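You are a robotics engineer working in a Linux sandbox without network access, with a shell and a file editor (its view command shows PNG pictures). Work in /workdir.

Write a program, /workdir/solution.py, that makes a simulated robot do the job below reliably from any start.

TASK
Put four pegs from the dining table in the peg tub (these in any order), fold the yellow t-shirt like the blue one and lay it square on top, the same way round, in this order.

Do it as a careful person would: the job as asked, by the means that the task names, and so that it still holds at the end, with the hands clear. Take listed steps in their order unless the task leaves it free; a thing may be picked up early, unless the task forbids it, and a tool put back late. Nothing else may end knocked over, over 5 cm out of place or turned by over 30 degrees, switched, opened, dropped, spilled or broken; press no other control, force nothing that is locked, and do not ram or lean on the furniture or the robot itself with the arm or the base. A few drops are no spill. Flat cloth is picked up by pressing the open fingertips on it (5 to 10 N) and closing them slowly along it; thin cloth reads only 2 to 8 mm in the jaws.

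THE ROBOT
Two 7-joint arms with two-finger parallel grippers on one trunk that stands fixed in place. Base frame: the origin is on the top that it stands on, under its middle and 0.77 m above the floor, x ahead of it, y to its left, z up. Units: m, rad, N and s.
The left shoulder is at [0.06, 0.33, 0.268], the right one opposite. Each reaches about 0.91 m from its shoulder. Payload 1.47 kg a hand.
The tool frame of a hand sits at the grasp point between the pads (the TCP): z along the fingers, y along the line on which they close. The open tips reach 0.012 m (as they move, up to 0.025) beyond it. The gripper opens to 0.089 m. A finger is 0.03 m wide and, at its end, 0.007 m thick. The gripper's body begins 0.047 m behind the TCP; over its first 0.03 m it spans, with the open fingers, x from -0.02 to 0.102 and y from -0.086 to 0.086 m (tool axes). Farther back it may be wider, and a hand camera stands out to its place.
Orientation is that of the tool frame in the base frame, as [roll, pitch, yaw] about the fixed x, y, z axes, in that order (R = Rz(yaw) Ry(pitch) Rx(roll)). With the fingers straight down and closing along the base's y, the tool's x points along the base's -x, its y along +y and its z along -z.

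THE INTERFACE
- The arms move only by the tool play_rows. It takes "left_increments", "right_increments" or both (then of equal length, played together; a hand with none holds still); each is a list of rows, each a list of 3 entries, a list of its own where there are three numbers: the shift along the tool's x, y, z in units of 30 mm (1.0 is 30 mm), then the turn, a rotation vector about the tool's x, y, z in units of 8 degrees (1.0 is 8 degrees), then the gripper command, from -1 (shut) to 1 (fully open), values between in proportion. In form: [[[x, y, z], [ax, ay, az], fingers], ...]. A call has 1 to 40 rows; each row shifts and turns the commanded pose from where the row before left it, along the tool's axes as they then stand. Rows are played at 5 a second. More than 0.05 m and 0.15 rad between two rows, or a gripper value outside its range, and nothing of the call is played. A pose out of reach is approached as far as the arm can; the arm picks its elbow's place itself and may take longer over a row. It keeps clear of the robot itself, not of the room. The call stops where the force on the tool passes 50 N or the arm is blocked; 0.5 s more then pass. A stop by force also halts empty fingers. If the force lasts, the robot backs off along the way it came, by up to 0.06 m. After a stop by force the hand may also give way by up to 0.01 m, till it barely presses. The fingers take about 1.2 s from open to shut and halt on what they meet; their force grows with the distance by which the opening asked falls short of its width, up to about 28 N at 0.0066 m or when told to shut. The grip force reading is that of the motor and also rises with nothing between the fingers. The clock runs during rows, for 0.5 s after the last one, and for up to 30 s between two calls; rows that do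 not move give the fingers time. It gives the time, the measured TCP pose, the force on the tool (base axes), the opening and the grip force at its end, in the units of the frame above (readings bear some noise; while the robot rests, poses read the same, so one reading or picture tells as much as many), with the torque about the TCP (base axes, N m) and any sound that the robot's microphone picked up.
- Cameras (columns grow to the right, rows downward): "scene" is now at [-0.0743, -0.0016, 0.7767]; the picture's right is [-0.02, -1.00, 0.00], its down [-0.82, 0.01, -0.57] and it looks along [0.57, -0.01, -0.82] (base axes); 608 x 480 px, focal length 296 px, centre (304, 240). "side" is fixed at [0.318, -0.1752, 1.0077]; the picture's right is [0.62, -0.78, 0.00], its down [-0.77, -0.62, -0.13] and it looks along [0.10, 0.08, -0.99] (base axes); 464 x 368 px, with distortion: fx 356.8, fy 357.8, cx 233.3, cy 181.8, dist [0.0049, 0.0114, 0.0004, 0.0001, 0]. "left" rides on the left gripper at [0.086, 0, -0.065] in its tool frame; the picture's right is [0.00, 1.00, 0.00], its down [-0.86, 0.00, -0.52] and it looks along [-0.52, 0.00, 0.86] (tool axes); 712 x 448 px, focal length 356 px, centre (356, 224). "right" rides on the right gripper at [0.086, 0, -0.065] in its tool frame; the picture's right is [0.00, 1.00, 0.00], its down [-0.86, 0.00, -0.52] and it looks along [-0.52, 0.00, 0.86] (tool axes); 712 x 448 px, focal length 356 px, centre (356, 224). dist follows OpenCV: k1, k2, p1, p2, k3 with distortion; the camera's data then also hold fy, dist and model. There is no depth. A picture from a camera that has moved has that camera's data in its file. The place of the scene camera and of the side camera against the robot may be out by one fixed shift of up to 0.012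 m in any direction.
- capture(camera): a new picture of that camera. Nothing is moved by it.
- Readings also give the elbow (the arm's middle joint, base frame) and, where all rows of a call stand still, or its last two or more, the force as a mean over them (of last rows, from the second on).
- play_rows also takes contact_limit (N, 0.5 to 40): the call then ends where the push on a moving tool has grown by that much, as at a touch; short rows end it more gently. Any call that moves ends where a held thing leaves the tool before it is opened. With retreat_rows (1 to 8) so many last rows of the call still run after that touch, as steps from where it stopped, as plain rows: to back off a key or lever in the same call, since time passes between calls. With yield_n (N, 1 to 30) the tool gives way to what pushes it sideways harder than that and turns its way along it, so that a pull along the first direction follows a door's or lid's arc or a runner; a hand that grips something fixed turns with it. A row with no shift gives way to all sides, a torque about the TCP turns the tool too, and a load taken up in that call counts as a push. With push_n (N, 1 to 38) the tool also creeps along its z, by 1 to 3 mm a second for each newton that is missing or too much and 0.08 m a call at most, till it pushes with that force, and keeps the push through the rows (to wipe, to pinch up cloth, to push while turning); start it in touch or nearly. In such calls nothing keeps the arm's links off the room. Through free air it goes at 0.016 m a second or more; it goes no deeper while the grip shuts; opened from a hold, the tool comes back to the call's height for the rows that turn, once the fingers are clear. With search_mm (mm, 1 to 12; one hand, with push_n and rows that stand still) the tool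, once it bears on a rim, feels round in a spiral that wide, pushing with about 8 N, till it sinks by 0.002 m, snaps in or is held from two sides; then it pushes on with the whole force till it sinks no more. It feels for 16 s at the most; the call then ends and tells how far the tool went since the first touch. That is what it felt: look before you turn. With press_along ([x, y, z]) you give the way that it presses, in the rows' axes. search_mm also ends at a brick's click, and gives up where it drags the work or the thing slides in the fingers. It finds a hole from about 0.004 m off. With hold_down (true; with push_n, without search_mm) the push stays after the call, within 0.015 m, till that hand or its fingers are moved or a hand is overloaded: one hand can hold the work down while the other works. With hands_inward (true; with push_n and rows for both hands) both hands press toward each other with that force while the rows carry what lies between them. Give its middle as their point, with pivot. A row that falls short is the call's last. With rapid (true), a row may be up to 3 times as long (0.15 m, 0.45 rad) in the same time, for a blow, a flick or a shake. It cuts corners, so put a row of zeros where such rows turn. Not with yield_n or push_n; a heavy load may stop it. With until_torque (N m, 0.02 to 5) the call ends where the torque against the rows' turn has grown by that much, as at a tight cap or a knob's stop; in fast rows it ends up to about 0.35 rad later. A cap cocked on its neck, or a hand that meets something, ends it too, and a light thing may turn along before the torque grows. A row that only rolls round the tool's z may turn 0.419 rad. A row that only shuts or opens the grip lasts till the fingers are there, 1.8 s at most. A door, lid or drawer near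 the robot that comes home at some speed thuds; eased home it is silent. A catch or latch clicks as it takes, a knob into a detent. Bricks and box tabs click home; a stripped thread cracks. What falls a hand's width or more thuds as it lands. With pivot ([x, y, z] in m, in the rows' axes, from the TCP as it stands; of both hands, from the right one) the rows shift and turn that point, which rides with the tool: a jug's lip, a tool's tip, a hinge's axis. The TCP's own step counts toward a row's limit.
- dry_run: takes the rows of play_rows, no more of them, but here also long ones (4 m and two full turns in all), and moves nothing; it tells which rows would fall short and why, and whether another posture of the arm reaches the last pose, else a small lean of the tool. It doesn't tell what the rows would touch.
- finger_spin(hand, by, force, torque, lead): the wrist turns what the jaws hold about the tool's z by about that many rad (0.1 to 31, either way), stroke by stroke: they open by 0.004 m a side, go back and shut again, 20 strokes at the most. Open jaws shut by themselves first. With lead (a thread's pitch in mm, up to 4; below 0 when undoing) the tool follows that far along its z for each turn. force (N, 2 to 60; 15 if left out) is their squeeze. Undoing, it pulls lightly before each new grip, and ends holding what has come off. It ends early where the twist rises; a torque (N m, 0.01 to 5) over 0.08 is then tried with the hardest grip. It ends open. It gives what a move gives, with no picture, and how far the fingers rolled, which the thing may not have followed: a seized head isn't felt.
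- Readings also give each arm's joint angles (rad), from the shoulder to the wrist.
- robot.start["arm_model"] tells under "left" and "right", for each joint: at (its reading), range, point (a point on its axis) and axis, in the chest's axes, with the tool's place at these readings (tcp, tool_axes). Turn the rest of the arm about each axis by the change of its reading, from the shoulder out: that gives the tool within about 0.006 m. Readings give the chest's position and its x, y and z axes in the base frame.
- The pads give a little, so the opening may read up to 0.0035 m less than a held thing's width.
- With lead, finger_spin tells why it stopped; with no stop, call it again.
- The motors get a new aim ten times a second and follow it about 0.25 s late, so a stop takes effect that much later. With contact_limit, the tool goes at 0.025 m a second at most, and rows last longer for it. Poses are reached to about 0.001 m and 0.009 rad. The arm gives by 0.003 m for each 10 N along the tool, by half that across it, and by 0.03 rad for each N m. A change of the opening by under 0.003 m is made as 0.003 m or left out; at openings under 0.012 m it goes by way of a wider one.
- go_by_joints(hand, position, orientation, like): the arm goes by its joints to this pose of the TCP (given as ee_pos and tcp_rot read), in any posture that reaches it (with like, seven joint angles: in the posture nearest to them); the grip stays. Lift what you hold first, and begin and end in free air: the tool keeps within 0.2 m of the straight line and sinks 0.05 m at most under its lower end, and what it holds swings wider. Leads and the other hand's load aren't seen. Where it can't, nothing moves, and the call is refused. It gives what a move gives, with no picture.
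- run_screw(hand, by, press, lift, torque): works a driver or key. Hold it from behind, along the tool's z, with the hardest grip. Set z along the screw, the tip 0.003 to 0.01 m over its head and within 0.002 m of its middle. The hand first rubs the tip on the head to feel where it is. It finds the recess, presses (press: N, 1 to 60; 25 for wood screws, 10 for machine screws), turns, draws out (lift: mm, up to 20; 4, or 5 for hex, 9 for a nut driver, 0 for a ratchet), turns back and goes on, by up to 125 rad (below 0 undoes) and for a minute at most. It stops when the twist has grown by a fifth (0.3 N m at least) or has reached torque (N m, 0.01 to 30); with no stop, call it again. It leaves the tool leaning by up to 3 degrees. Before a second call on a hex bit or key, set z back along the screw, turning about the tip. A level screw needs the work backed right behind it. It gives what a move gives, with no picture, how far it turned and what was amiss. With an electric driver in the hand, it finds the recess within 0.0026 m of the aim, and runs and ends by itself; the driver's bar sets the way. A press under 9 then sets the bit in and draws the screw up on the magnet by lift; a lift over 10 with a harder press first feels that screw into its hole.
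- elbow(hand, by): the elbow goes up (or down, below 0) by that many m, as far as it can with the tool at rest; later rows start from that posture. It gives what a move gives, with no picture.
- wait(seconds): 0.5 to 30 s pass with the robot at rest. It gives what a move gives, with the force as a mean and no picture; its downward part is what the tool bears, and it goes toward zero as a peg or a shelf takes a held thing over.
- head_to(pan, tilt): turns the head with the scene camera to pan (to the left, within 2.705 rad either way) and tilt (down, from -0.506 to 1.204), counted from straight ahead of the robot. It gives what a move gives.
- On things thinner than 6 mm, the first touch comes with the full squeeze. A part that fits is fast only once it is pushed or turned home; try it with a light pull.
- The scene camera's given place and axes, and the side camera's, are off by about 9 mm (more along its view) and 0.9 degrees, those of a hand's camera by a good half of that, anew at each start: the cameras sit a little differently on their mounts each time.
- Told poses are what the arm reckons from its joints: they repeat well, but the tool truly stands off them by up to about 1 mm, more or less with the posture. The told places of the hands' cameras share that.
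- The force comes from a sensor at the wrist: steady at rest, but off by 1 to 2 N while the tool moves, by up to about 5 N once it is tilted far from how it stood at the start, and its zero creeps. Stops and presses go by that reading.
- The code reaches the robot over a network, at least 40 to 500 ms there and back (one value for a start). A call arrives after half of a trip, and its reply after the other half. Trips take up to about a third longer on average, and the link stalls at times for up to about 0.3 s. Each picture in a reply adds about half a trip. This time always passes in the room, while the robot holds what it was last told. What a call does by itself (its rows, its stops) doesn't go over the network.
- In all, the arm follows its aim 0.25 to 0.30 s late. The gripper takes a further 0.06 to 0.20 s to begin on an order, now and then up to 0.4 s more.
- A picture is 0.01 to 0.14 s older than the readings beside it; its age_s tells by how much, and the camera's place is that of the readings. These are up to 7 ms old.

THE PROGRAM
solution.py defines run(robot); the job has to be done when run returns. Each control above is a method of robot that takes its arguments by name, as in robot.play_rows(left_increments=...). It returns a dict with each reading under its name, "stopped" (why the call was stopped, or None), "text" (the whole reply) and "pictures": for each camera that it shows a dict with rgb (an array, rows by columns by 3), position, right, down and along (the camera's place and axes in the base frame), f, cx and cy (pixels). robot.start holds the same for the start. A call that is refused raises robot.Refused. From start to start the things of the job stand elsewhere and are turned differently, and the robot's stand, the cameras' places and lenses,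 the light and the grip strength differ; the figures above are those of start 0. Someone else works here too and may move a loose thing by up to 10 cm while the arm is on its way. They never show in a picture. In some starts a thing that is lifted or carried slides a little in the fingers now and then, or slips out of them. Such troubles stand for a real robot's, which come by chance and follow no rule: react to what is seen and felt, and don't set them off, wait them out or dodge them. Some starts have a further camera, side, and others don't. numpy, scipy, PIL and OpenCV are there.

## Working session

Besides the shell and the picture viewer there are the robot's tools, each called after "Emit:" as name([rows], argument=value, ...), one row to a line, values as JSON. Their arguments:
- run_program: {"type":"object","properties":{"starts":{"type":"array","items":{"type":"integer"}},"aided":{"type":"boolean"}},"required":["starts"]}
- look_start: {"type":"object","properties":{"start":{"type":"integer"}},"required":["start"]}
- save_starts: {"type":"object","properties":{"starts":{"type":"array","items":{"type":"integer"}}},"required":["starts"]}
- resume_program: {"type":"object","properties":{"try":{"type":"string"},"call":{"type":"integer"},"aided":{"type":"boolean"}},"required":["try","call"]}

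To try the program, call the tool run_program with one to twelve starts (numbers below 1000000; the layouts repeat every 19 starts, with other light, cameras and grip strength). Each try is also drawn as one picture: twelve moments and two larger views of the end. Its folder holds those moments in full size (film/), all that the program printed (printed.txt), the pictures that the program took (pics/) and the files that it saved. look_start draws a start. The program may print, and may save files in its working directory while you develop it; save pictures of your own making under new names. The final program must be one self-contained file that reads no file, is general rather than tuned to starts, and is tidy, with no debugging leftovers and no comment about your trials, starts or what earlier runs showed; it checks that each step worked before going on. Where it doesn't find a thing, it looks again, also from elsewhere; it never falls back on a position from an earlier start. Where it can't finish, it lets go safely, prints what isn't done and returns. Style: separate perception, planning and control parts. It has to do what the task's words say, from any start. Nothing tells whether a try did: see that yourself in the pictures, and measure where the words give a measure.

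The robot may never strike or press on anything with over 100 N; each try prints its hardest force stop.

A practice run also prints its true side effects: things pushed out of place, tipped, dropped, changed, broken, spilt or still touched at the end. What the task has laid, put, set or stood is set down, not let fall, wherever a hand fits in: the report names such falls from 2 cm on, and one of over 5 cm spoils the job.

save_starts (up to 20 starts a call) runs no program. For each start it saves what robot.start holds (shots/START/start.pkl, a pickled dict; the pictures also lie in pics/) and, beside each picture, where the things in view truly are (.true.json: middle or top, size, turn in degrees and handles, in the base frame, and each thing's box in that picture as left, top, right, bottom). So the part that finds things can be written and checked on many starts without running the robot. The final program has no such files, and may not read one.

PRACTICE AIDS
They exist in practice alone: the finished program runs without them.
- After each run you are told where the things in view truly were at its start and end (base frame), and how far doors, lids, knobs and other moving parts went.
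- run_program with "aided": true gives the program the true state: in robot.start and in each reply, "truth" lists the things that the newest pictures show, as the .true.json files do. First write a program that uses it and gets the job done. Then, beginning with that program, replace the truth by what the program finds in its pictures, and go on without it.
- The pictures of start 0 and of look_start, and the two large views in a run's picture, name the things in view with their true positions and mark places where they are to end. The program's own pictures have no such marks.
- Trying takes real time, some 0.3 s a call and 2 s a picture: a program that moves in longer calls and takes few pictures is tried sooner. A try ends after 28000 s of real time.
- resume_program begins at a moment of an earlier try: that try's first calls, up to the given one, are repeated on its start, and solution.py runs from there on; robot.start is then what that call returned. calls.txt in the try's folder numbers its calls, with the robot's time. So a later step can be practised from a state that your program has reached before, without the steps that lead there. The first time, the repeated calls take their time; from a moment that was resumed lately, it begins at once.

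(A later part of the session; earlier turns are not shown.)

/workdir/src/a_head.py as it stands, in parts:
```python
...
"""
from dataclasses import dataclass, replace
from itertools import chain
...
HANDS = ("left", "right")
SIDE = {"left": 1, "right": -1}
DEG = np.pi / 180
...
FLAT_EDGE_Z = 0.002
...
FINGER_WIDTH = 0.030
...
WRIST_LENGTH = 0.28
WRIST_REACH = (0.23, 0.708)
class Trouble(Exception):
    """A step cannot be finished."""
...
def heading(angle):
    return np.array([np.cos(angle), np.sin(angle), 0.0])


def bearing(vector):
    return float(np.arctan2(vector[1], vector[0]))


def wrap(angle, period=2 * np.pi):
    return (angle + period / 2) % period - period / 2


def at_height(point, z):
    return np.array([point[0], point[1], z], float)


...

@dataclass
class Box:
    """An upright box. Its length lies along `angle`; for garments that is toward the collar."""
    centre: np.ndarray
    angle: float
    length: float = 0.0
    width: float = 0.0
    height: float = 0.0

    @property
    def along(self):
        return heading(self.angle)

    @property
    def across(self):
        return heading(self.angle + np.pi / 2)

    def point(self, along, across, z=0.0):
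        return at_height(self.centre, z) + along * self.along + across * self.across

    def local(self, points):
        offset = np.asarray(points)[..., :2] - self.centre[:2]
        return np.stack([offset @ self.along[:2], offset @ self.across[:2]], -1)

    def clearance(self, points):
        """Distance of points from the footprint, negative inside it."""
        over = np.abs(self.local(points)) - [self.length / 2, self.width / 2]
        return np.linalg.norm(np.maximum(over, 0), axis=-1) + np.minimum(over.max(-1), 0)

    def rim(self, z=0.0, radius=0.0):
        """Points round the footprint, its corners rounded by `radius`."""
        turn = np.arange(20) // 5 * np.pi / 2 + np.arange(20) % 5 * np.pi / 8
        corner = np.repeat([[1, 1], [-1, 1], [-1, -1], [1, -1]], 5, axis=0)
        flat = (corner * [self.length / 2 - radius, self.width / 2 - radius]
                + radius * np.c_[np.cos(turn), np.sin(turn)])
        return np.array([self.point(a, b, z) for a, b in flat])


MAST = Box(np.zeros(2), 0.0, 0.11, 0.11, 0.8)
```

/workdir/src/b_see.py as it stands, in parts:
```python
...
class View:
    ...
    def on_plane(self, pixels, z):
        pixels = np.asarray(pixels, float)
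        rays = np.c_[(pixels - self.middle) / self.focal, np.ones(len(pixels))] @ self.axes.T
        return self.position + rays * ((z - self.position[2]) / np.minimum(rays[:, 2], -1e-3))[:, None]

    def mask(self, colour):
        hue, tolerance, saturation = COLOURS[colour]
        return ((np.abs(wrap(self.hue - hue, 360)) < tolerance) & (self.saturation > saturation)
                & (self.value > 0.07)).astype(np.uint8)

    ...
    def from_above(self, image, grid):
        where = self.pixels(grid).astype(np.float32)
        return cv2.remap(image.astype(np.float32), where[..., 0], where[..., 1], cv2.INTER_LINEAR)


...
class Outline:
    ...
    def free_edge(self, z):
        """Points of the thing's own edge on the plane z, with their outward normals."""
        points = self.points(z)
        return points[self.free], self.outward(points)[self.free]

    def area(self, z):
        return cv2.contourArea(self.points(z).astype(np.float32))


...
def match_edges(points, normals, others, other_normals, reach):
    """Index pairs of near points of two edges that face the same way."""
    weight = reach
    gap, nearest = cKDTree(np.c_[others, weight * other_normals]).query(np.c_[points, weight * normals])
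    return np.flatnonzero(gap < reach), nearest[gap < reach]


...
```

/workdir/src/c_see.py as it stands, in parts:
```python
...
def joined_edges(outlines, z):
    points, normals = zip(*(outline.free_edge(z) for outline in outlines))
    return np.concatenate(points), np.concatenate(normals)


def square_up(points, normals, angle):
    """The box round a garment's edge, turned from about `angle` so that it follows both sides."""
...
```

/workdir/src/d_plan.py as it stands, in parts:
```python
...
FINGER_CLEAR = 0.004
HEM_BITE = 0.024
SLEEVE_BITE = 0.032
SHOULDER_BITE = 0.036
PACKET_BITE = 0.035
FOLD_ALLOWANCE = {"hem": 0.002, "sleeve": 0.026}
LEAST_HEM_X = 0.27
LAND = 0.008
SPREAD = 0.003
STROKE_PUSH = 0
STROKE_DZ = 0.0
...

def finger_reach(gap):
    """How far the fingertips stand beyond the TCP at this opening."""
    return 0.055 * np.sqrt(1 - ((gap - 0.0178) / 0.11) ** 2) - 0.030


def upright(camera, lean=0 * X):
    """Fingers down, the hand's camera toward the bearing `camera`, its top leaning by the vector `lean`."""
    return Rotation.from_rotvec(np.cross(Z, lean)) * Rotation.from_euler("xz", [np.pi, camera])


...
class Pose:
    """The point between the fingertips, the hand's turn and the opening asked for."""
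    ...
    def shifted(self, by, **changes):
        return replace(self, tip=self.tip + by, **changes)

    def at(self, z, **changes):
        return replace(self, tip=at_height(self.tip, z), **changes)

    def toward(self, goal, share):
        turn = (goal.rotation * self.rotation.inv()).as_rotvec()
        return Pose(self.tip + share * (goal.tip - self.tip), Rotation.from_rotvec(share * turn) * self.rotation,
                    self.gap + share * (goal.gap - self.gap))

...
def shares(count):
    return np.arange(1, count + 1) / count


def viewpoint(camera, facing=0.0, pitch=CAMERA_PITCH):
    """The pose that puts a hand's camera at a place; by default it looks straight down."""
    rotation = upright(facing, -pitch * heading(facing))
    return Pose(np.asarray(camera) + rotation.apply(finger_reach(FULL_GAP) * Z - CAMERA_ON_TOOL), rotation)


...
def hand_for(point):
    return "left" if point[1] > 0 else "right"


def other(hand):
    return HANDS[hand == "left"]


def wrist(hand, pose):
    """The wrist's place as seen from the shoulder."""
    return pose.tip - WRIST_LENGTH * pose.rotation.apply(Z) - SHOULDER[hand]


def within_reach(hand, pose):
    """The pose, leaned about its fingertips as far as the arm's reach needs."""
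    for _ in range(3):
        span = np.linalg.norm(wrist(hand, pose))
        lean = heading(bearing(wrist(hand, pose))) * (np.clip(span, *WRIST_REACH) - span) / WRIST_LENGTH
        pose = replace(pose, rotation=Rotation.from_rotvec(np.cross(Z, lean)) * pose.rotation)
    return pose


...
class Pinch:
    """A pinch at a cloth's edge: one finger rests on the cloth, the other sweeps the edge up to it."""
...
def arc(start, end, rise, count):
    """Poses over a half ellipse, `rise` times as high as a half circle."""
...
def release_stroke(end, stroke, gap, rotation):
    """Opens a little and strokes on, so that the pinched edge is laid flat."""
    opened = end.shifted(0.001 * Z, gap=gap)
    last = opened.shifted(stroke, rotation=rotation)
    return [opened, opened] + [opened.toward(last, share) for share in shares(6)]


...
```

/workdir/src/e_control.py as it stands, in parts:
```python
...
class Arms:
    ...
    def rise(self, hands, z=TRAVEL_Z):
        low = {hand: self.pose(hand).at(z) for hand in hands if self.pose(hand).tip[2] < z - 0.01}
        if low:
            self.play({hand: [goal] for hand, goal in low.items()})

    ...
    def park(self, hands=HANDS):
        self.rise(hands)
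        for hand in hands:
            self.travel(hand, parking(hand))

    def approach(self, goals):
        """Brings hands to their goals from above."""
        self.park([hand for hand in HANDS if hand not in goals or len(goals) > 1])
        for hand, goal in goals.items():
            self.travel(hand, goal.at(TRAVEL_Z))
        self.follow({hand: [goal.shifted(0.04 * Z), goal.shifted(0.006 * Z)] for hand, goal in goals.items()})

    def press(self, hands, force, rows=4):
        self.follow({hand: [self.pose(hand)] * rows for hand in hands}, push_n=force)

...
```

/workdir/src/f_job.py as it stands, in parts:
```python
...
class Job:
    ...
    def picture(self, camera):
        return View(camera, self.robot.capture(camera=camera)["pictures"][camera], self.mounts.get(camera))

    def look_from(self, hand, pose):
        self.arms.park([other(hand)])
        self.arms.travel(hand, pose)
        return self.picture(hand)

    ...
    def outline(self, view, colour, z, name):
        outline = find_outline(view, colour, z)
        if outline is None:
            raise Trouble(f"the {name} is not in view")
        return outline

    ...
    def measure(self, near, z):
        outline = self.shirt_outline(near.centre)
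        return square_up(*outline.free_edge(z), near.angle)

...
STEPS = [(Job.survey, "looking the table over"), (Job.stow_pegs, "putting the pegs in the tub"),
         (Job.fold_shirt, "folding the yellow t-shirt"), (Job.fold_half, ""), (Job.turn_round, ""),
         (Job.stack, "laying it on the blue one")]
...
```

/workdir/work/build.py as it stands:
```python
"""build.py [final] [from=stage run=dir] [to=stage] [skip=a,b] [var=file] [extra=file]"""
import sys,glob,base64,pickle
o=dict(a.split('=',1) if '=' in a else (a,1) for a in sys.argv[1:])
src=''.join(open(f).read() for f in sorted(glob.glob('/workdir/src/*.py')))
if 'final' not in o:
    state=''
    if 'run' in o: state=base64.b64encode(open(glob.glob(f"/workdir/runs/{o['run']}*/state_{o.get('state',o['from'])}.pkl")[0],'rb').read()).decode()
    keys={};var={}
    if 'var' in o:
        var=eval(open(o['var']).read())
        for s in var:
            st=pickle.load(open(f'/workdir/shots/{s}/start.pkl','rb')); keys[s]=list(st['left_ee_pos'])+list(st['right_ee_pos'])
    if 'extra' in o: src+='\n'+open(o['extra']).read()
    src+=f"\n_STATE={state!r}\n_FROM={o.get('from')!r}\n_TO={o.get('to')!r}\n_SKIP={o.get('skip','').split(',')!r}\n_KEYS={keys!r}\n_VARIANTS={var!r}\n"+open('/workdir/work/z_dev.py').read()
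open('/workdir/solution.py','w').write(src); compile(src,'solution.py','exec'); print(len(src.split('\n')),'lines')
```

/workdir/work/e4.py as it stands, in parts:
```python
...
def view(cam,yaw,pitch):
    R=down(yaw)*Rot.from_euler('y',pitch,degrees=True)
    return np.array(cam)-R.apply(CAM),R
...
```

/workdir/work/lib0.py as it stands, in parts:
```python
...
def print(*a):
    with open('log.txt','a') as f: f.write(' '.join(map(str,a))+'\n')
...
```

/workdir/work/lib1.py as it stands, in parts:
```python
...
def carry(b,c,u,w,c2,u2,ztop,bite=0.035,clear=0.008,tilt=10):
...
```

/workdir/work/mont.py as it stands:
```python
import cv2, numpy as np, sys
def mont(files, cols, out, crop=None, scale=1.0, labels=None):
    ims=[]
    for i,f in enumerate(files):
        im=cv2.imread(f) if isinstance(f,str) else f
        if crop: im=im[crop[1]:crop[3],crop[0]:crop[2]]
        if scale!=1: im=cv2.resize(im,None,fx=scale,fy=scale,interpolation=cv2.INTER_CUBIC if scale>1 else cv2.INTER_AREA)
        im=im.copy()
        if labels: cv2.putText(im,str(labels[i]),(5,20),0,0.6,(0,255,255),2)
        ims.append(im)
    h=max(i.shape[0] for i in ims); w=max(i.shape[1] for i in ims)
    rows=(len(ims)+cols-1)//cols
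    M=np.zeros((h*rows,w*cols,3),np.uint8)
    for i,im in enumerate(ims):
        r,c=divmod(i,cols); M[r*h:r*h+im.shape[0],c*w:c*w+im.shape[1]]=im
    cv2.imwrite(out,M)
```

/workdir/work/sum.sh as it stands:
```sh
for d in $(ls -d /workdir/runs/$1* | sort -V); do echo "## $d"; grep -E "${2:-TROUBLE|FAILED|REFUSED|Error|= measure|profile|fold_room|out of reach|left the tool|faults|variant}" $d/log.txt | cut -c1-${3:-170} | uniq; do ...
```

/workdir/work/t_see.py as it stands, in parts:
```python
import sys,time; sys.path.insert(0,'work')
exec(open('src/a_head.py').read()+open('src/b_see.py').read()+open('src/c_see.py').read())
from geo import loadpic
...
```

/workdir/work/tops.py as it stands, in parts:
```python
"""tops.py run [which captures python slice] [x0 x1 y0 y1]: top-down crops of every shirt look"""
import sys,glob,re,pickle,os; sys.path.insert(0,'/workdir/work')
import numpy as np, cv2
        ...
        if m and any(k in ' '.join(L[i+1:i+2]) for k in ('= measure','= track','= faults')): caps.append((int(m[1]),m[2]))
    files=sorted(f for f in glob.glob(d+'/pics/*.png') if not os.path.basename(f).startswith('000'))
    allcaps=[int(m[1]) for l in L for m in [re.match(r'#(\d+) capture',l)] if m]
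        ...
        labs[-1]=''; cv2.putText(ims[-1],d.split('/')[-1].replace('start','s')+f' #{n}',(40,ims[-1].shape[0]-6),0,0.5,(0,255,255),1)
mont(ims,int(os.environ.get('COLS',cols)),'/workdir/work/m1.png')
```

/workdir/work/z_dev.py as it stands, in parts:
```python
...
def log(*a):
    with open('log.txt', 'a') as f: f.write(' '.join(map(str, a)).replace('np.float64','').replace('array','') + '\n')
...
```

Emit:
resume_program(try="015_start10", call=81, aided=true)

```text
start 10: the program ran to its end; ended at 223 s after 23 calls; force stops 0; side effects: none; picture: runs/016_start10/film.png
truly, at the start (base frame, m): peg middle [0.471, -0.251, 0.008], turned -44.0 degrees; line tub top [0.339, -0.214, 0.004], turned 100.0 degrees; peg middle [0.43, -0.351, 0.008], turned 97.0 degrees; peg middle [0.51, -0.364, 0.008], turned -84.0 degrees; peg middle [0.361, -0.344, 0.008], turned 85.0 degrees; yellow t-shirt middle [0.457, 0.03, 0.002], its own corners (two of the hem, then the upper outer ends) [[0.226, -0.136, 0.002], [0.225, 0.197, 0.002], [0.572, 0.283, 0.003], [0.572, -0.222, 0.003]], the middle of its top edge [0.66, 0.03, 0.002], 100% lying open; peg tub middle [0.339, -0.214, 0.028], turned 100.0 degrees; folded blue t-shirt middle [0.368, 0.345, 0.031], turned -86.0 degrees
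truly, at the end (base frame, m): peg middle [0.471, -0.251, 0.008], turned -44.0 degrees; line tub top [0.339, -0.214, 0.004], turned 100.0 degrees; peg middle [0.43, -0.351, 0.008], turned 97.0 degrees; peg middle [0.51, -0.364, 0.008], turned -84.0 degrees; peg middle [0.361, -0.344, 0.008], turned 85.0 degrees; yellow t-shirt middle [0.342, 0.347, 0.054], its own corners (two of the hem, then the upper outer ends) [[0.441, 0.383, 0.052], [0.445, 0.328, 0.054], [0.344, 0.394, 0.055], [0.341, 0.339, 0.046]], the middle of its top edge [0.455, 0.358, 0.046], 27% lying open; folded blue t-shirt middle [0.368, 0.345, 0.031], turned -86.0 degrees; folded green t-shirt middle [0.373, 0.352, 0.01], turned -89.0 degrees; peg tub middle [0.339, -0.214, 0.028], turned 100.0 degrees
```

```bash
cd /workdir; cat > work/last.py <<'EOF'
"""last.py run [n]: the last n pictures of a run, and its log"""
import sys,glob,os,re; sys.path.insert(0,'/workdir/work')
import cv2, numpy as np
from mont import mont
d=sorted(glob.glob(f'/workdir/runs/{sys.argv[1]}*'))[-1]
n=int(sys.argv[2]) if len(sys.argv)>2 else 6
ims=[]
for f in sorted(glob.glob(d+'/pics/*.png'))[-n:]:
    im=cv2.imread(f)[...,::-1]
    if 'scene' in f: im=cv2.resize(im[130:330,60:380],None,fx=1.6,fy=1.6,interpolation=cv2.INTER_CUBIC)
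    else: im=cv2.resize(im,(512,320),interpolation=cv2.INTER_AREA)
    ims.append(np.ascontiguousarray(im))
mont(ims,3,'/workdir/work/m1.png')
for l in open(d+'/log.txt'):
    if not re.search('travel|capture|rise<',l): print(re.sub(r'J3,7=[-0-9.,]*| t=\d+ w=\d+','',l.rstrip())[:220])
EOF
python3 work/last.py 016
```

```text
=== STAGE stack after call 0
#6 approach<pinch<stack l[0.513 0.098 0.043] F[-0. -0.  0.] g0.0464/0.1  r[ 0.509 -0.054  0.043] F[ 0. -0.  0.] g0.046/0.1 
#7 press<pinch<stack l[0.512 0.097 0.032] F[-0.  0.  0.] g0.0464/0.1  r[ 0.507 -0.052  0.031] F[ 0. -0.  1.] g0.046/0.0 
#8 pinch<stack<run l[0.489 0.097 0.033] F[ 1. -0.  4.] g0.004/28.2  r[ 0.485 -0.051  0.032] F[-0.  0.  6.] g0.0057/21.7 
#10 stack<run<run l[0.25  0.412 0.266] F[-0.  0. -0.] g0.004/27.7  r[0.263 0.264 0.264] F[ 0.  0. -0.] g0.0053/20.7 
#13 stack<run<run l[0.427 0.426 0.08 ] F[-1.  0.  1.] g0.004/28.3  r[0.438 0.279 0.082] F[-0. -1.  1.] g0.0057/20.9 
#16 stack<run<run l[0.477 0.429 0.082] F[-0.  0. -0.] g0.0199/0.1  r[0.486 0.28  0.083] F[-0. -0.  0.] g0.0204/0.1 
  = measure Box(0.3586,0.3476 a5.8 L0.2284 W0.1873 H0.000)
    profile [96 98 99 95 93 90 90 87] [95 96 96 95 94 92 89 85]
    truth {'centre': [0.342, 0.347, 0.054], 'top_z': 0.079, 'own_corners': [[0.441, 0.383, 0.052], [0.445, 0.328, 0.054], [0.344, 0.394, 0.055], [0.341, 0.339, 0.046]], 'lies_open': 0.27, 'neck': [0.455, 0.358, 0.046]}
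END 23
```

View /workdir/work/m1.png

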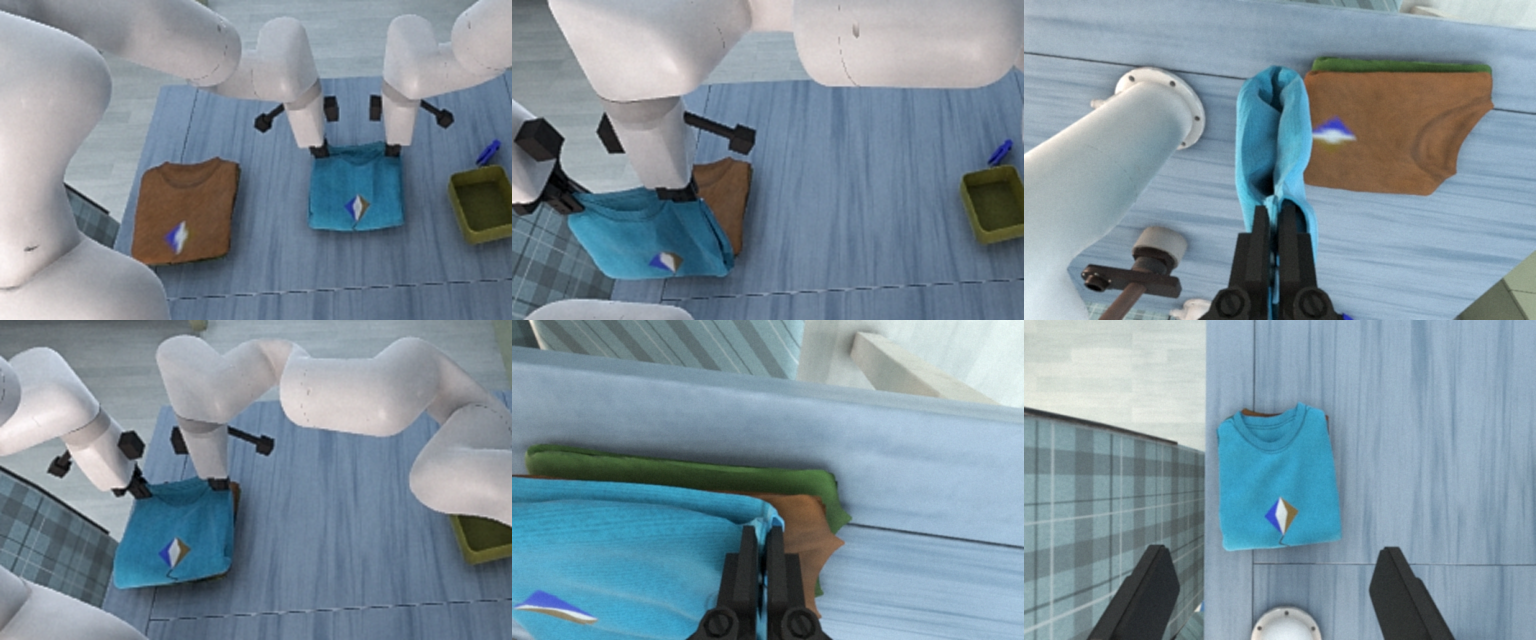

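```bash
cd /workdir && sed -i 's/im=cv2.imread(f)\[...,::-1\]/im=cv2.imread(f)/' work/last.py; for s in 0 2 6 10 11 17; do grep -o "top_z': [0-9.]*" runs/015_start$s/log.txt | cut -d' ' -f2 | tr '\n' ' '; echo; done
cat >> work/x1.py <<'EOF'
OVER=0.012
_stack=stack
def stack(self):
    _stack(self)
    top=self.pile.height
    for along in (-0.085,):
        poses = {hand: Pose(self.pile.point(along, SIDE[hand] * 0.05, top + 0.04), upright(self.pile.angle, 14 * DEG * SIDE[hand]*self.pile.across), 0.035) for hand in HANDS}
        self.arms.approach(poses)
        self.arms.press(HANDS, 12, 14)
        self.picture('scene'); self.picture('left')
        self.arms.rise(HANDS, top + 0.12)
    self.packet = self.measure(self.pile, top + 0.012)
    self.look_from('right', viewpoint(self.pile.point(0,-0.30,0.16), np.pi/2+0.0, -30*DEG))
STEPS[-1] = (stack, 'x')
EOF
python3 work/build.py from=stack run=015_start10 extra=work/x1.py
```

```text
0.008 0.012 0.019 0.018 0.023 0.023 0.041 0.041 0.079 
0.008 0.021 0.025 0.025 0.036 0.036 0.08 
0.008 0.022 0.021 0.025 0.025 0.036 0.035 0.074 
0.008 0.021 0.028 0.028 0.041 0.041 0.08 
0.008 0.019 0.026 0.026 0.036 0.037 0.076 
0.008 0.02 0.023 0.023 0.036 0.036 0.077 
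1251 lines
```

Emit:
resume_program(try="015_start10", call=81, aided=true)

```text
start 10: the program ran to its end; ended at 232 s after 30 calls; force stops 0; side effects: none; picture: runs/017_start10/film.png
truly, at the start (base frame, m): peg middle [0.471, -0.251, 0.008], turned -44.0 degrees; line tub top [0.339, -0.214, 0.004], turned 100.0 degrees; peg middle [0.43, -0.351, 0.008], turned 97.0 degrees; peg middle [0.51, -0.364, 0.008], turned -84.0 degrees; peg middle [0.361, -0.344, 0.008], turned 85.0 degrees; yellow t-shirt middle [0.457, 0.03, 0.002], its own corners (two of the hem, then the upper outer ends) [[0.226, -0.136, 0.002], [0.225, 0.197, 0.002], [0.572, 0.283, 0.003], [0.572, -0.222, 0.003]], the middle of its top edge [0.66, 0.03, 0.002], 100% lying open; peg tub middle [0.339, -0.214, 0.028], turned 100.0 degrees; folded blue t-shirt middle [0.368, 0.345, 0.031], turned -86.0 degrees
truly, at the end (base frame, m): peg middle [0.471, -0.251, 0.008], turned -44.0 degrees; line tub top [0.339, -0.214, 0.004], turned 100.0 degrees; peg middle [0.43, -0.351, 0.008], turned 97.0 degrees; peg middle [0.51, -0.364, 0.008], turned -84.0 degrees; peg middle [0.361, -0.344, 0.008], turned 85.0 degrees; yellow t-shirt middle [0.352, 0.347, 0.054], its own corners (two of the hem, then the upper outer ends) [[0.46, 0.384, 0.05], [0.454, 0.328, 0.05], [0.345, 0.387, 0.055], [0.359, 0.337, 0.046]], the middle of its top edge [0.46, 0.36, 0.048], 27% lying open; folded blue t-shirt middle [0.368, 0.345, 0.031], turned -86.0 degrees; folded green t-shirt middle [0.373, 0.352, 0.01], turned -89.0 degrees; peg tub middle [0.339, -0.214, 0.028], turned 100.0 degrees
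Not done: x (it found no way there; nothing moved).
```

```bash
cd /workdir; python3 work/last.py 017 6
```

```text
=== STAGE stack after call 0
#6 approach<pinch<stack l[0.512 0.099 0.042] F[-0. -0.  0.] g0.0464/0.0  r[ 0.508 -0.054  0.043] F[-0. -0.  0.] g0.046/0.2 
#7 press<pinch<stack l[0.511 0.098 0.031] F[ 0. -0.  1.] g0.0464/0.2  r[ 0.508 -0.053  0.031] F[ 0. -0.  0.] g0.046/0.1 
#8 pinch<stack<stack l[0.488 0.097 0.033] F[ 0. -0.  7.] g0.0061/13.3  r[ 0.486 -0.051  0.032] F[ 1. -0.  5.] g0.0071/9.3 
#10 stack<stack<run l[0.249 0.41  0.266] F[-0. -0. -1.] g0.0044/27.6  r[0.261 0.262 0.266] F[ 0. -0. -0.] g0.0061/7.5 
#13 stack<stack<run l[0.437 0.426 0.082] F[-1. -0.  2.] g0.0048/27.9  r[0.45  0.277 0.08 ] F[-1. -0.  1.] g0.0063/7.2 
#16 stack<stack<run l[0.486 0.431 0.083] F[-0. -0.  0.] g0.0195/0.0  r[0.498 0.279 0.08 ] F[ 0. -0.  0.] g0.0204/0.1 
  = measure Box(0.3661,0.3475 a3.6 L0.2273 W0.1866 H0.000)
    profile [93 96 96 94 94 93 90 89] [94 94 95 95 94 92 89 86]
    truth {'centre': [0.352, 0.347, 0.054], 'top_z': 0.082, 'own_corners': [[0.46, 0.384, 0.05], [0.454, 0.328, 0.05], [0.345, 0.387, 0.055], [0.359, 0.337, 0.046]], 'lies_open': 0.27, 'neck': [0.46, 0.36, 0.048]}
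#27 go_by_joints REFUSED it found no way there; nothing moved
FAILED it found no way there; nothing moved
END 30
```

View /workdir/work/m1.png

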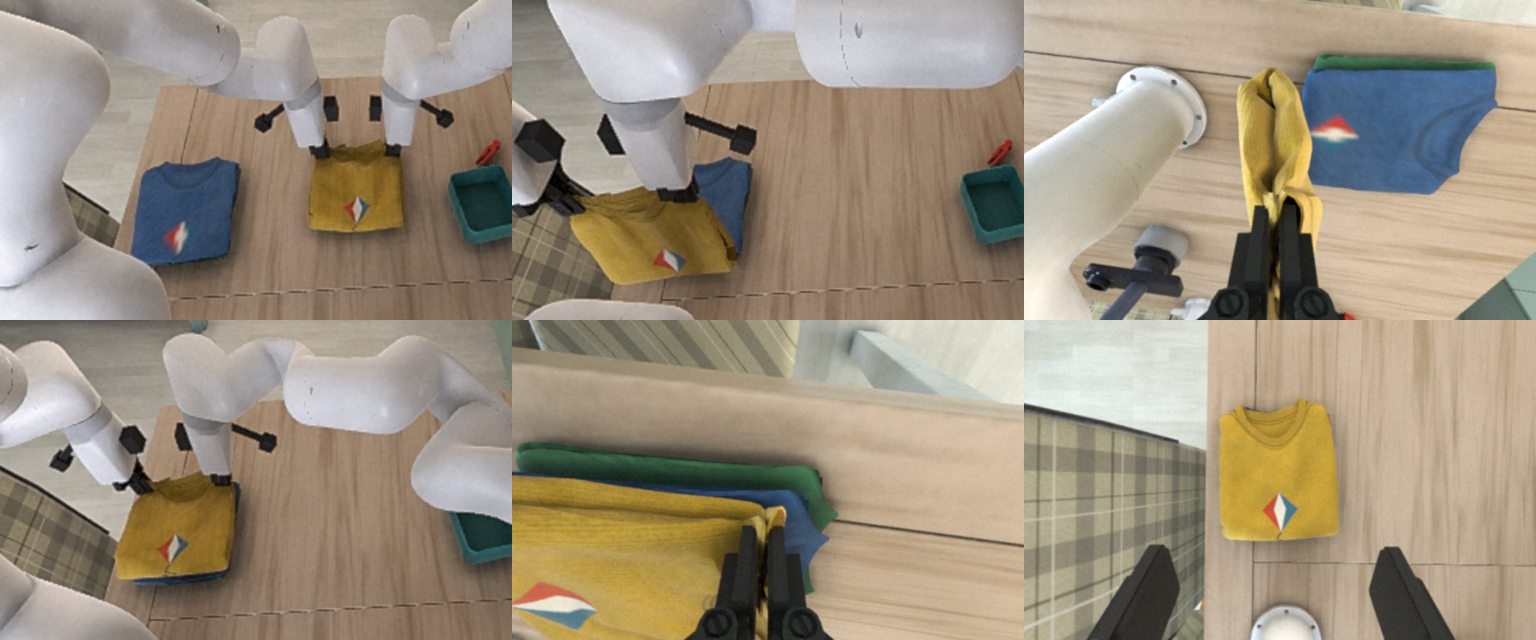

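```bash
cd /workdir && cat > work/x2.py <<'EOF'
def stack(self):
    top=self.pile.height
    low=viewpoint(self.pile.point(-0.02,-0.27,0.10), np.pi/2+0.0, -32*DEG)
    self.look_from('right', low)
    self.arms.park(['right'])
    for across in (0.0, 0.05,-0.05):
        pose = Pose(self.pile.point(-0.088, across, top + 0.04), upright(self.pile.angle), 0.04)
        self.arms.approach({'left':pose})
        self.arms.press(['left'], 15, 14)
        if across==0: self.picture('scene')
        self.arms.rise(HANDS, top + 0.12)
    self.packet = self.measure(self.pile, top + 0.012)
    self.look_from('right', low)
STEPS[-1] = (stack, 'x')
EOF
python3 work/build.py from=stack run=015_start10 extra=work/x2.py; grep -n capture runs/017_start10/calls.txt | tail -2; tail -3 runs/017_start10/calls.txt
```

```text
1222 lines
96:96 204.0 s capture
103:103 219.1 s capture
108 227.5 s play_rows
109 229.9 s go_by_joints
110 231.4 s play_rows
```

Emit:
resume_program(try="017_start10", call=103, aided=true)

```text
start 10: the program ran to its end; ended at 269 s after 28 calls; force stops 0; side effects: none; picture: runs/018_start10/film.png
truly, at the start (base frame, m): peg middle [0.471, -0.251, 0.008], turned -44.0 degrees; line tub top [0.339, -0.214, 0.004], turned 100.0 degrees; peg middle [0.43, -0.351, 0.008], turned 97.0 degrees; peg middle [0.51, -0.364, 0.008], turned -84.0 degrees; peg middle [0.361, -0.344, 0.008], turned 85.0 degrees; yellow t-shirt middle [0.457, 0.03, 0.002], its own corners (two of the hem, then the upper outer ends) [[0.226, -0.136, 0.002], [0.225, 0.197, 0.002], [0.572, 0.283, 0.003], [0.572, -0.222, 0.003]], the middle of its top edge [0.66, 0.03, 0.002], 100% lying open; peg tub middle [0.339, -0.214, 0.028], turned 100.0 degrees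; folded blue t-shirt middle [0.368, 0.345, 0.031], turned -86.0 degrees
truly, at the end (base frame, m): peg middle [0.471, -0.251, 0.008], turned -44.0 degrees; line tub top [0.339, -0.214, 0.004], turned 100.0 degrees; peg middle [0.43, -0.351, 0.008], turned 97.0 degrees; peg middle [0.51, -0.364, 0.008], turned -84.0 degrees; peg middle [0.361, -0.344, 0.008], turned 85.0 degrees; yellow t-shirt middle [0.353, 0.347, 0.053], its own corners (two of the hem, then the upper outer ends) [[0.462, 0.385, 0.05], [0.456, 0.329, 0.05], [0.346, 0.387, 0.055], [0.361, 0.337, 0.046]], the middle of its top edge [0.462, 0.361, 0.049], 27% lying open; folded blue t-shirt middle [0.371, 0.346, 0.031], turned -86.0 degrees; folded green t-shirt middle [0.374, 0.352, 0.01], turned -89.0 degrees; peg tub middle [0.339, -0.214, 0.028], turned 100.0 degrees
```

```bash
cd /workdir; python3 work/last.py 018 4
```

```text
=== STAGE stack after call 0
#8 approach<stack<run l[0.278 0.338 0.108] F[-0. -0.  0.] g0.0403/0.1 
#9 press<stack<run l[0.28  0.338 0.071] F[-4. -1. 16.] g0.0397/3.4 
   !! stopped in row 4 (left hand): the held thing left the tool; the commanded pose is now the measured one
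#14 approach<stack<run l[0.273 0.388 0.108] F[-0.  0. -0.] g0.0384/0.0 
#15 press<stack<run l[0.276 0.389 0.072] F[-2.  1. 15.] g0.0399/3.5 
#18 approach<stack<run l[0.282 0.288 0.109] F[ 0. -1.  0.] g0.0384/0.0 
#19 press<stack<run l[0.284 0.288 0.072] F[-2.  0. 15.] g0.0393/1.6 
  = measure Box(0.3672,0.3478 a4.2 L0.2281 W0.1848 H0.000)
    profile [95 92 94 94 94 93 91 90] [91 93 95 95 94 93 91 87]
    truth {'centre': [0.353, 0.347, 0.053], 'top_z': 0.074, 'own_corners': [[0.462, 0.385, 0.05], [0.456, 0.329, 0.05], [0.346, 0.387, 0.055], [0.361, 0.337, 0.046]], 'lies_open': 0.27, 'neck': [0.462, 0.361, 0.049]}
END 28
```

View /workdir/work/m1.png

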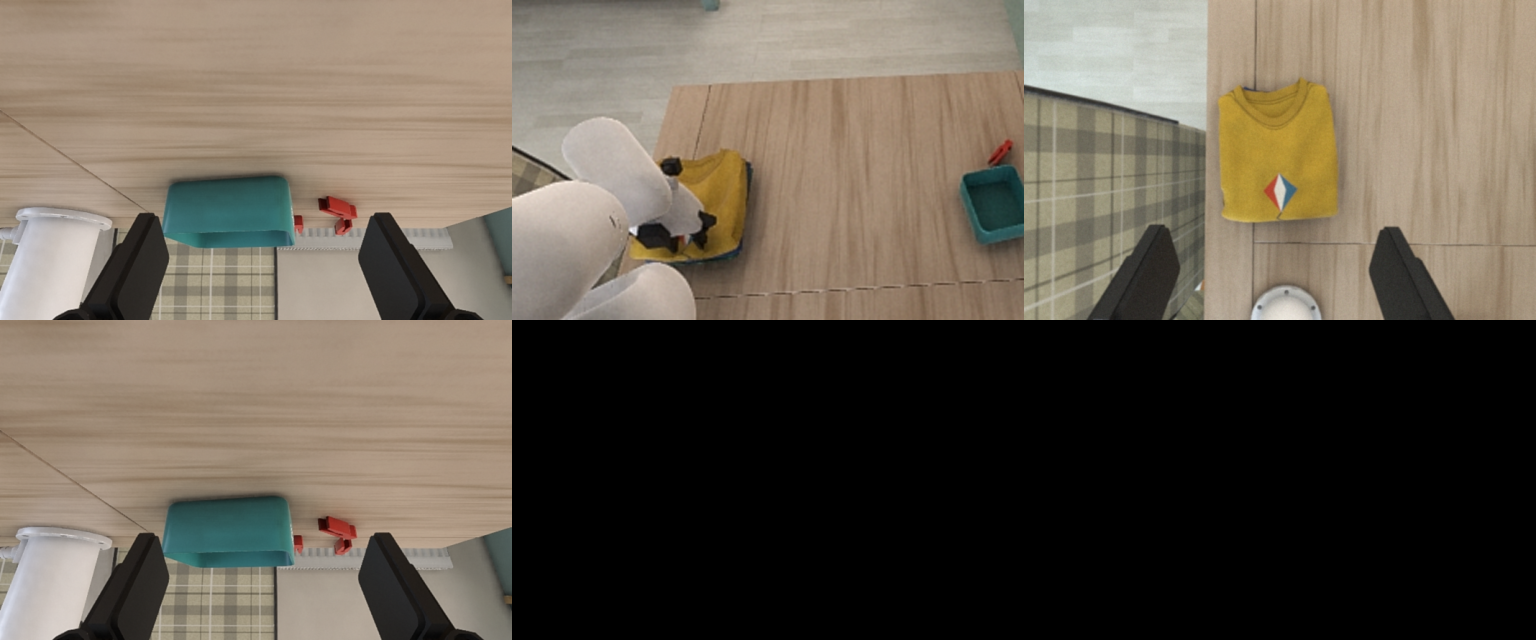

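```bash
cd /workdir && cp -r src work/src_v1 && python3 - <<'EOF'
import re
p='src/c_see.py'; s=open(p).read()
i=s.index('@dataclass\nclass Shirt:')
s=s[:i]+'''@dataclass
class Shirt:
    """The box of a shirt's body, and the shirt's edge with its normals in that box's axes."""
    body: Box
    edge: np.ndarray
    normals: np.ndarray

    @classmethod
    def seen(cls, body, points, normals):
        return cls(body, body.local(points), Box(np.zeros(2), body.angle).local(normals))

    def outermost(self, side, at_hem):
        """The point that reaches farthest to one side: the hem's corner, or the sleeve's tip."""
        part = self.edge[(self.edge[:, 0] < -self.body.length / 8) == at_hem]
        if len(part) == 0:
            raise Trouble("a part of the yellow t-shirt is not in view")
        reach = side * part[:, 1] - 0.1 * at_hem * part[:, 0]
        return np.median(part[reach >= reach.max() - 0.001], axis=0)

    def reach(self, axis, way, at):
        """How far the shirt reaches one way along one of its axes, over a finger's width at `at` on the other."""
        return np.max(way * self.edge[np.abs(self.edge[:, 1 - axis] - at) < FINGER_WIDTH / 2, axis], initial=0.0)

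    def sticking_out(self):
        return float(Box(np.zeros(2), 0.0, self.body.length, self.body.width).clearance(self.edge).max())


def find_shirt(outlines):
    """The spread shirt: its mirror axis, with the sleeves toward the collar end."""
    points, normals = joined_edges(outlines, FLAT_EDGE_Z)
    whole = max(outlines, key=lambda outline: outline.area(FLAT_EDGE_Z)).points(FLAT_EDGE_Z)
    moments = cv2.moments(whole.astype(np.float32))
    middle = np.array([moments["m10"], moments["m01"]]) / moments["m00"]

    def asymmetry(angle):
        local = Box(middle, angle).local(whole[::4])
        return cKDTree(local).query(local * [1, -1])[0].mean()

    angle = min(np.arange(0, np.pi, 2 * DEG), key=asymmetry)
    along, across = Box(middle, angle).local(points).T
    body = square_up(points, normals, wrap(angle + (along[np.abs(across).argmax()] < 0) * np.pi))
    return Shirt.seen(body, points, normals)


def track_shirt(shirt, outline, side):
    """The shirt as it lies now, its body placed by the side that has not changed."""
    points, normals = outline.free_edge(FLAT_EDGE_Z)
    unchanged = side * shirt.edge[:, 1] > -0.02
    edge, edge_normals = shirt.edge[unchanged][::2], shirt.normals[unchanged][::2]

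    def placed(guess):
        axes = np.array([heading(guess[2])[:2], heading(guess[2] + np.pi / 2)[:2]])
        return guess[:2] + edge @ axes, edge_normals @ axes

    guess = np.r_[shirt.body.centre[:2], shirt.body.angle]
    for reach in (0.12, 0.08, 0.05, 0.03, 0.02, 0.012, 0.008):
        a, b = match_edges(*placed(guess), points, normals, reach)
        if len(a) < 0.3 * len(edge):
            raise Trouble("the yellow t-shirt has lost its shape")
        guess = least_squares(lambda g: np.sum((placed(g)[0][a] - points[b]) * normals[b], 1), guess,
                              loss="soft_l1", f_scale=0.002, max_nfev=6).x
    return Shirt.seen(replace(shirt.body, centre=guess[:2], angle=guess[2]), points, normals)


def find_folded(outline, z, angle):
    """The shirt with its sides folded in, lying at about `angle`; a chest print on top tells the collar's end."""
    points, normals = outline.free_edge(z)
    inside = cv2.fillPoly(np.zeros(outline.view.hue.shape, np.uint8), [outline.edge.astype(np.int32)], 1)
    marks = cv2.erode(inside & (1 - outline.view.mask("yellow")), np.ones((5, 5), np.uint8))
    if marks.sum() > 150:
        chest = np.median(outline.view.on_plane(np.argwhere(marks)[:, ::-1], z), axis=0)
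        angle = bearing(np.array(cv2.minAreaRect(points.astype(np.float32))[0]) - chest[:2])
    return Shirt.seen(square_up(points, normals, angle), points, normals)


def edge_in_place(view, inside, outside):
    """Whether the shirt still covers the one point and not the other."""
    covered = view.from_above(cv2.blur(view.mask("yellow") * 1.0, (9, 9)), np.array([[inside, outside]]))[0]
    return covered[0] > 0.3 and covered[1] < 0.7
'''
open(p,'w').write(s)

p='src/d_plan.py'; s=open(p).read()
a=s.index('HEM_BITE'); b=s.index('def finger_reach')
s=s[:a]+'''SHOULDER_BITE = 0.036
LEAST_HEM_X = 0.27
FOLD_LOOP = 0.028  # cloth that goes into the round of the cross fold
STICKING_OUT = 0.018


'''+s[b:]
a=s.index('@dataclass\nclass Fold:')
s=s[:a]+'''@dataclass
class Lay:
    """A move of cloth. By hand: where to pinch, the path while holding and the path that lets go."""
    step: float
    pinches: dict = field(default_factory=dict)
    carry: dict = field(default_factory=dict)
    release: dict = field(default_factory=dict)


def side_fold(shirt, side, line):
    """Folds hem corner and sleeve of one side inward, as far as they lie beyond `line` from the shirt's middle."""
    body, outward = shirt.body, side * shirt.body.across
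    lay = Lay(0.045)
    for hand, at_hem, bite, margin, slack, tilt in ((hand_for(outward), False, 0.032, -0.003, 0.032, 5 * DEG),
                                                    (hand_for(-outward), True, 0.024, 0.001, 0.008, 30 * DEG)):
        along = max(shirt.outermost(side, at_hem)[0] + 0.008, 0.022 - body.length / 2)
        reach = shirt.reach(1, side, along)
        if reach < line + STICKING_OUT:
            continue
        pinch = lay.pinches[hand] = Pinch(body.point(along, side * (reach + margin), 0.004), outward,
                                          bite, body.angle, 3 * DEG * outward)
        span = max(2 * (reach + margin - bite - line) - slack, 0.5 * (reach - line))
        end = Pose(at_height(pinch.hold - span * outward, 0.016), upright(body.angle, -tilt * outward), 0.0)
        lay.carry[hand] = arc(Pose(at_height(pinch.hold, 0.002), upright(body.angle), 0.0), end, 0.85, 14)
        lay.release[hand] = release_stroke(end, 0.005 * Z - 0.04 * outward, 0.014, end.rotation)
    return lay


def slide_for_room(lay, obstacles):
    """How far the shirt must be slid inward for the hands to have room at their pinches."""
    def room(shift):
        return min(pinch.pose.shifted(-shift * pinch.outward).room(obstacles) for pinch in lay.pinches.values())

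    if room(0.0) > 0.003:
        return 0.0
    return max(np.arange(0.01, 0.09, 0.005), key=lambda shift: min(room(shift), 0.012) - 0.01 * shift)


def slide_presses(body, across):
    """Where two open hands press the shirt to slide it sideways."""
    far = hand_for(body.centre)
    return {hand: Pose(body.point(along * body.length, across, 0.012), upright(body.angle))
            for hand, along in ((far, 0.24), (other(far), -0.3))}


def shoulder_pinch(shirt, side, bite):
    """A pinch from the collar end beside the collar, and the hand's pose once it is shut and upright."""
    body, splay = shirt.body, side * 6 * DEG * shirt.body.across
    across, camera = side * min(body.width / 2 - 0.012, 0.075), body.angle + side * np.pi / 2
    pinch = Pinch(body.point(shirt.reach(0, 1, across), across, 0.010), body.along, bite, camera,
                  splay + 6 * DEG * body.along)
    return pinch, Pose(at_height(pinch.hold, 0.006), upright(camera, splay), 0.0)


def half_fold(strip):
    """Draws the strip far enough from the robot, then lays its shoulders over on to its hem."""
    body, lay = strip.body, Lay(0.045)
    draw = max(LEAST_HEM_X - body.point(-body.length / 2, 0)[0], 0.0)
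    for side in (1, -1):
        hand = hand_for(side * body.across)
        lay.pinches[hand], held = shoulder_pinch(strip, side, SHOULDER_BITE)
        along, across = body.local(held.tip)
        end = replace(held.leaned(-12 * DEG * body.along),
                      tip=body.point(draw - along + LAND, across + side * SPREAD, 0.022))
        drawn = held.shifted(draw * body.along)
        lay.carry[hand] = ([held.toward(drawn, share) for share in shares(int(np.ceil(draw / 0.015)))]
                           + arc(drawn, end, 0.75, 20))
        lay.release[hand] = release_stroke(end, -0.05 * body.along, 0.02, held.rotation)
    return lay


def free_spot(near, radius, obstacles):
    """The place nearest to `near` round which a circle of this radius is free, or most nearly so."""
    spots = at_height(near, 0) + np.array([(x, y, 0) for x in np.arange(-0.06, 0.061, 0.01)
                                           for y in np.arange(-0.12, 0.121, 0.01)])
    room = np.min([box.clearance(spots) for box in obstacles], axis=0)
    return spots[np.argmax(np.minimum(room, radius) - 0.1 * np.linalg.norm(spots - at_height(near, 0), axis=1))]


def shove(start, goal, z):
    """Where an open hand presses a folded shirt, and the path on which it slides and turns it to the goal.

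    The cloth lags in a turn, so the hand turns a little too far and comes back.
    """
    turn = wrap(goal.angle - start.angle)
    lag = np.sign(turn) * min(abs(turn), LAG * DEG)
    turns = [0.0, *((turn + lag) * shares(int(abs(turn + lag) / (7 * DEG)) + 1)), turn + lag / 2, turn]
    return (Pose(at_height(start.centre, z), upright(-turn / 2)),
            [Pose(at_height(goal.centre, z), upright(angle - turn / 2)) for angle in turns])


def carried(pose, start, goal):
    """Where a pose ends that rides along with a box from start to goal."""
    return Pose(goal.point(*start.local(pose.tip), pose.tip[2]),
                Rotation.from_rotvec(wrap(goal.angle - start.angle) * Z) * pose.rotation, pose.gap)


def hang_and_lay(packet, spread_length, pile):
    """Lifts the folded shirt by shoulders and hem together and lays it on the pile, the fold first."""
    body, lay = packet.body, Lay(0.018)
    hem_short = 2 * body.length + FOLD_LOOP - spread_length
    bite = float(np.clip(hem_short + BITE, 0.042, 0.066))
    hang = body.length - bite
    for side in (1, -1):
        hand = hand_for(side * body.across)
        lay.pinches[hand], held = shoulder_pinch(packet, side, bite)
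        held = held.leaned(6 * DEG * body.along)
        end = carried(held, body, pile).shifted(OVER * pile.along + side * SPREAD2 * pile.across).at(pile.height + 0.018)
        behind = end.shifted(-(hang + 0.004) * pile.along).leaned(HANG_LEAN * DEG * pile.along)
        lay.carry[hand] = [held.shifted(0.05 * Z - 0.01 * body.along),
                           held.shifted(-0.6 * hang * body.along).at(pile.height + hang + 0.03),
                           behind.at(pile.height + hang + 0.03), behind.at(pile.height + hang - 0.02),
                           end.shifted(0.026 * Z - 0.04 * pile.along), end]
        lay.release[hand] = release_stroke(end, (bite + 0.008) * pile.along, 0.02, end.rotation)
    return lay


def pats(pile):
    """Where a hand pats the cross fold flat."""
    return [Pose(pile.point(0.022 - pile.length / 2, across, pile.height + 0.02), upright(pile.angle), 0.04)
            for across in (0.0, 0.05, -0.05)]
'''
s=s.replace('STICKING_OUT = 0.018\n','STICKING_OUT = 0.018\nLAND = 0.001\nSPREAD = 0.004\nLAG = 5\nBITE = 0.03\nOVER = 0.012\nSPREAD2 = 0.0\nHANG_LEAN = 14\n')
s=s.replace('''    def toward(self, goal, share):''','''    def leaned(self, lean):
        """With the hand's top leaning further by the vector `lean`, about the fingertips."""
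        return replace(self, rotation=Rotation.from_rotvec(np.cross(Z, lean)) * self.rotation)

    def toward(self, goal, share):''')
s=s.replace('''        lean = heading(bearing(wrist(hand, pose))) * (np.clip(span, *WRIST_REACH) - span) / WRIST_LENGTH
        pose = replace(pose, rotation=Rotation.from_rotvec(np.cross(Z, lean)) * pose.rotation)
''','''        pose = pose.leaned(heading(bearing(wrist(hand, pose))) * (np.clip(span, *WRIST_REACH) - span) / WRIST_LENGTH)
''')
open(p,'w').write(s)
p='src/a_head.py'; s=open(p).read()
s=s.replace('import dataclass, replace','import dataclass, field, replace'); open(p,'w').write(s)
EOF
sed -n '/STAGE fold_half/,/STAGE turn/p' runs/015_start16/log.txt | grep -v -E "travel|capture" | cut -c1-200 | sed 's/J3,7=[-0-9.,]*//g; s/ t=[0-9]* w=[0-9]*//'; sed -n '/STAGE fold_half/,/STAGE turn/p' runs/015_start17/log.txt | grep -v -E "travel|capture" | cut -c1-200 | sed 's/J3,7=[-0-9.,]*//g; s/ t=[0-9]* w=[0-9]*//'
```

```text
=== STAGE fold_half after call 57
  = measure Box(0.4416,0.0273 a0.6 L0.4460 W0.1797 H0.000)
    profile [88 89 89 90 91 91 91 90] [88 90 90 90 91 91 92 92]
    truth {'centre': [0.452, 0.029, 0.007], 'top_z': 0.027, 'own_corners': [[0.223, -0.003, 0.011], [0.226, 0.049, 0.019], [0.563, -0.005, 0.018], [0.562, 0.071, 0.019]], 'lies_open': 0.53, 'neck': [0
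#64 approach<pinch<lay_over l[0.643 0.107 0.039] F[ 0. -0.  0.] g0.0397/0.1  r[ 0.645 -0.049  0.041] F[-0. -0. -0.] g0.04/0.0 
#65 press<pinch<lay_over l[0.642 0.107 0.029] F[-0.  0.  1.] g0.0397/0.1  r[ 0.644 -0.048  0.029] F[-0. -0.  0.] g0.04/0.3 
#66 pinch<lay_over<fold_half l[0.623 0.105 0.029] F[ 1. -0.  6.] g0.0064/7.5  r[ 0.625 -0.047  0.028] F[1. 0. 4.] g0.0035/4.8 
#67 lay_over<fold_half<run l[0.307 0.108 0.044] F[0. 0. 1.] g0.0045/27.8  r[ 0.309 -0.054  0.042] F[0. 1. 1.] g0.0035/4.0 
#68 lay_over<fold_half<run l[0.263 0.108 0.048] F[0. 0. 0.] g0.0203/0.0  r[ 0.264 -0.058  0.046] F[-0. -0. -0.] g0.0203/0.0 
#69 rise<lay_over<fold_half l[0.263 0.108 0.165] F[ 0.  0. -0.] g0.0203/0.1  r[ 0.264 -0.058  0.165] F[-0.  0.  0.] g0.0203/0.0 
  = measure Box(0.3779,0.0271 a179.0 L0.2141 W0.1847 H0.000)
    profile [89 90 92 94 94 95 94 84] [93 93 93 93 93 93 92 92]
    truth {'centre': [0.383, 0.028, 0.014], 'top_z': 0.045, 'own_corners': [[0.269, 0.002, 0.011], [0.273, 0.056, 0.018], [0.359, -0.015, 0.013], [0.403, 0.041, 0.005]], 'lies_open': 0.27, 'neck': [0.
=== STAGE turn_round after call 74
=== STAGE fold_half after call 57
  = measure Box(0.4923,-0.0240 a0.6 L0.4481 W0.1824 H0.000)
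    profile [90 91 92 92 93 91 91 89] [91 92 92 92 92 91 91 90]
    truth {'centre': [0.505, -0.023, 0.007], 'top_z': 0.023, 'own_corners': [[0.276, -0.054, 0.011], [0.281, 0.002, 0.016], [0.614, -0.065, 0.017], [0.614, 0.032, 0.016]], 'lies_open': 0.52, 'neck': [
#64 approach<pinch<lay_over l[0.695 0.056 0.04 ] F[-0.  0. -0.] g0.0396/0.1  r[ 0.696 -0.1    0.04 ] F[0. 0. 0.] g0.0404/0.0 
#65 press<pinch<lay_over l[0.693 0.055 0.028] F[-1.  0.  1.] g0.0396/0.0  r[ 0.695 -0.099  0.028] F[0. 0. 1.] g0.0404/0.3 
#66 pinch<lay_over<fold_half l[0.675 0.054 0.028] F[1. 0. 6.] g0.006/18.1  r[ 0.677 -0.098  0.029] F[0. 0. 6.] g0.0036/23.0 
#67 lay_over<fold_half<run l[0.306 0.055 0.044] F[-1. -2.  4.] g0.0052/16.0  r[ 0.308 -0.109  0.042] F[-0.  1.  2.] g0.0032/22.7 
#68 lay_over<fold_half<run l[0.264 0.056 0.048] F[-0.  0.  0.] g0.02/0.1  r[ 0.265 -0.108  0.047] F[ 0. -0.  0.] g0.0204/0.0 
#69 rise<lay_over<fold_half l[0.264 0.056 0.164] F[-0. -0.  0.] g0.02/0.1  r[ 0.265 -0.109  0.165] F[-0. -0.  0.] g0.0204/0.1 
  = measure Box(0.3654,-0.0248 a180.5 L0.2266 W0.1832 H0.000)
    profile [93 92 92 92 92 90 91 90] [93 92 92 92 92 91 90 87]
    truth {'centre': [0.378, -0.024, 0.012], 'top_z': 0.036, 'own_corners': [[0.281, -0.053, 0.01], [0.284, 0.002, 0.011], [0.353, -0.07, 0.013], [0.35, -0.006, 0.006]], 'lies_open': 0.27, 'neck': [0.
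=== STAGE turn_round after call 74
```

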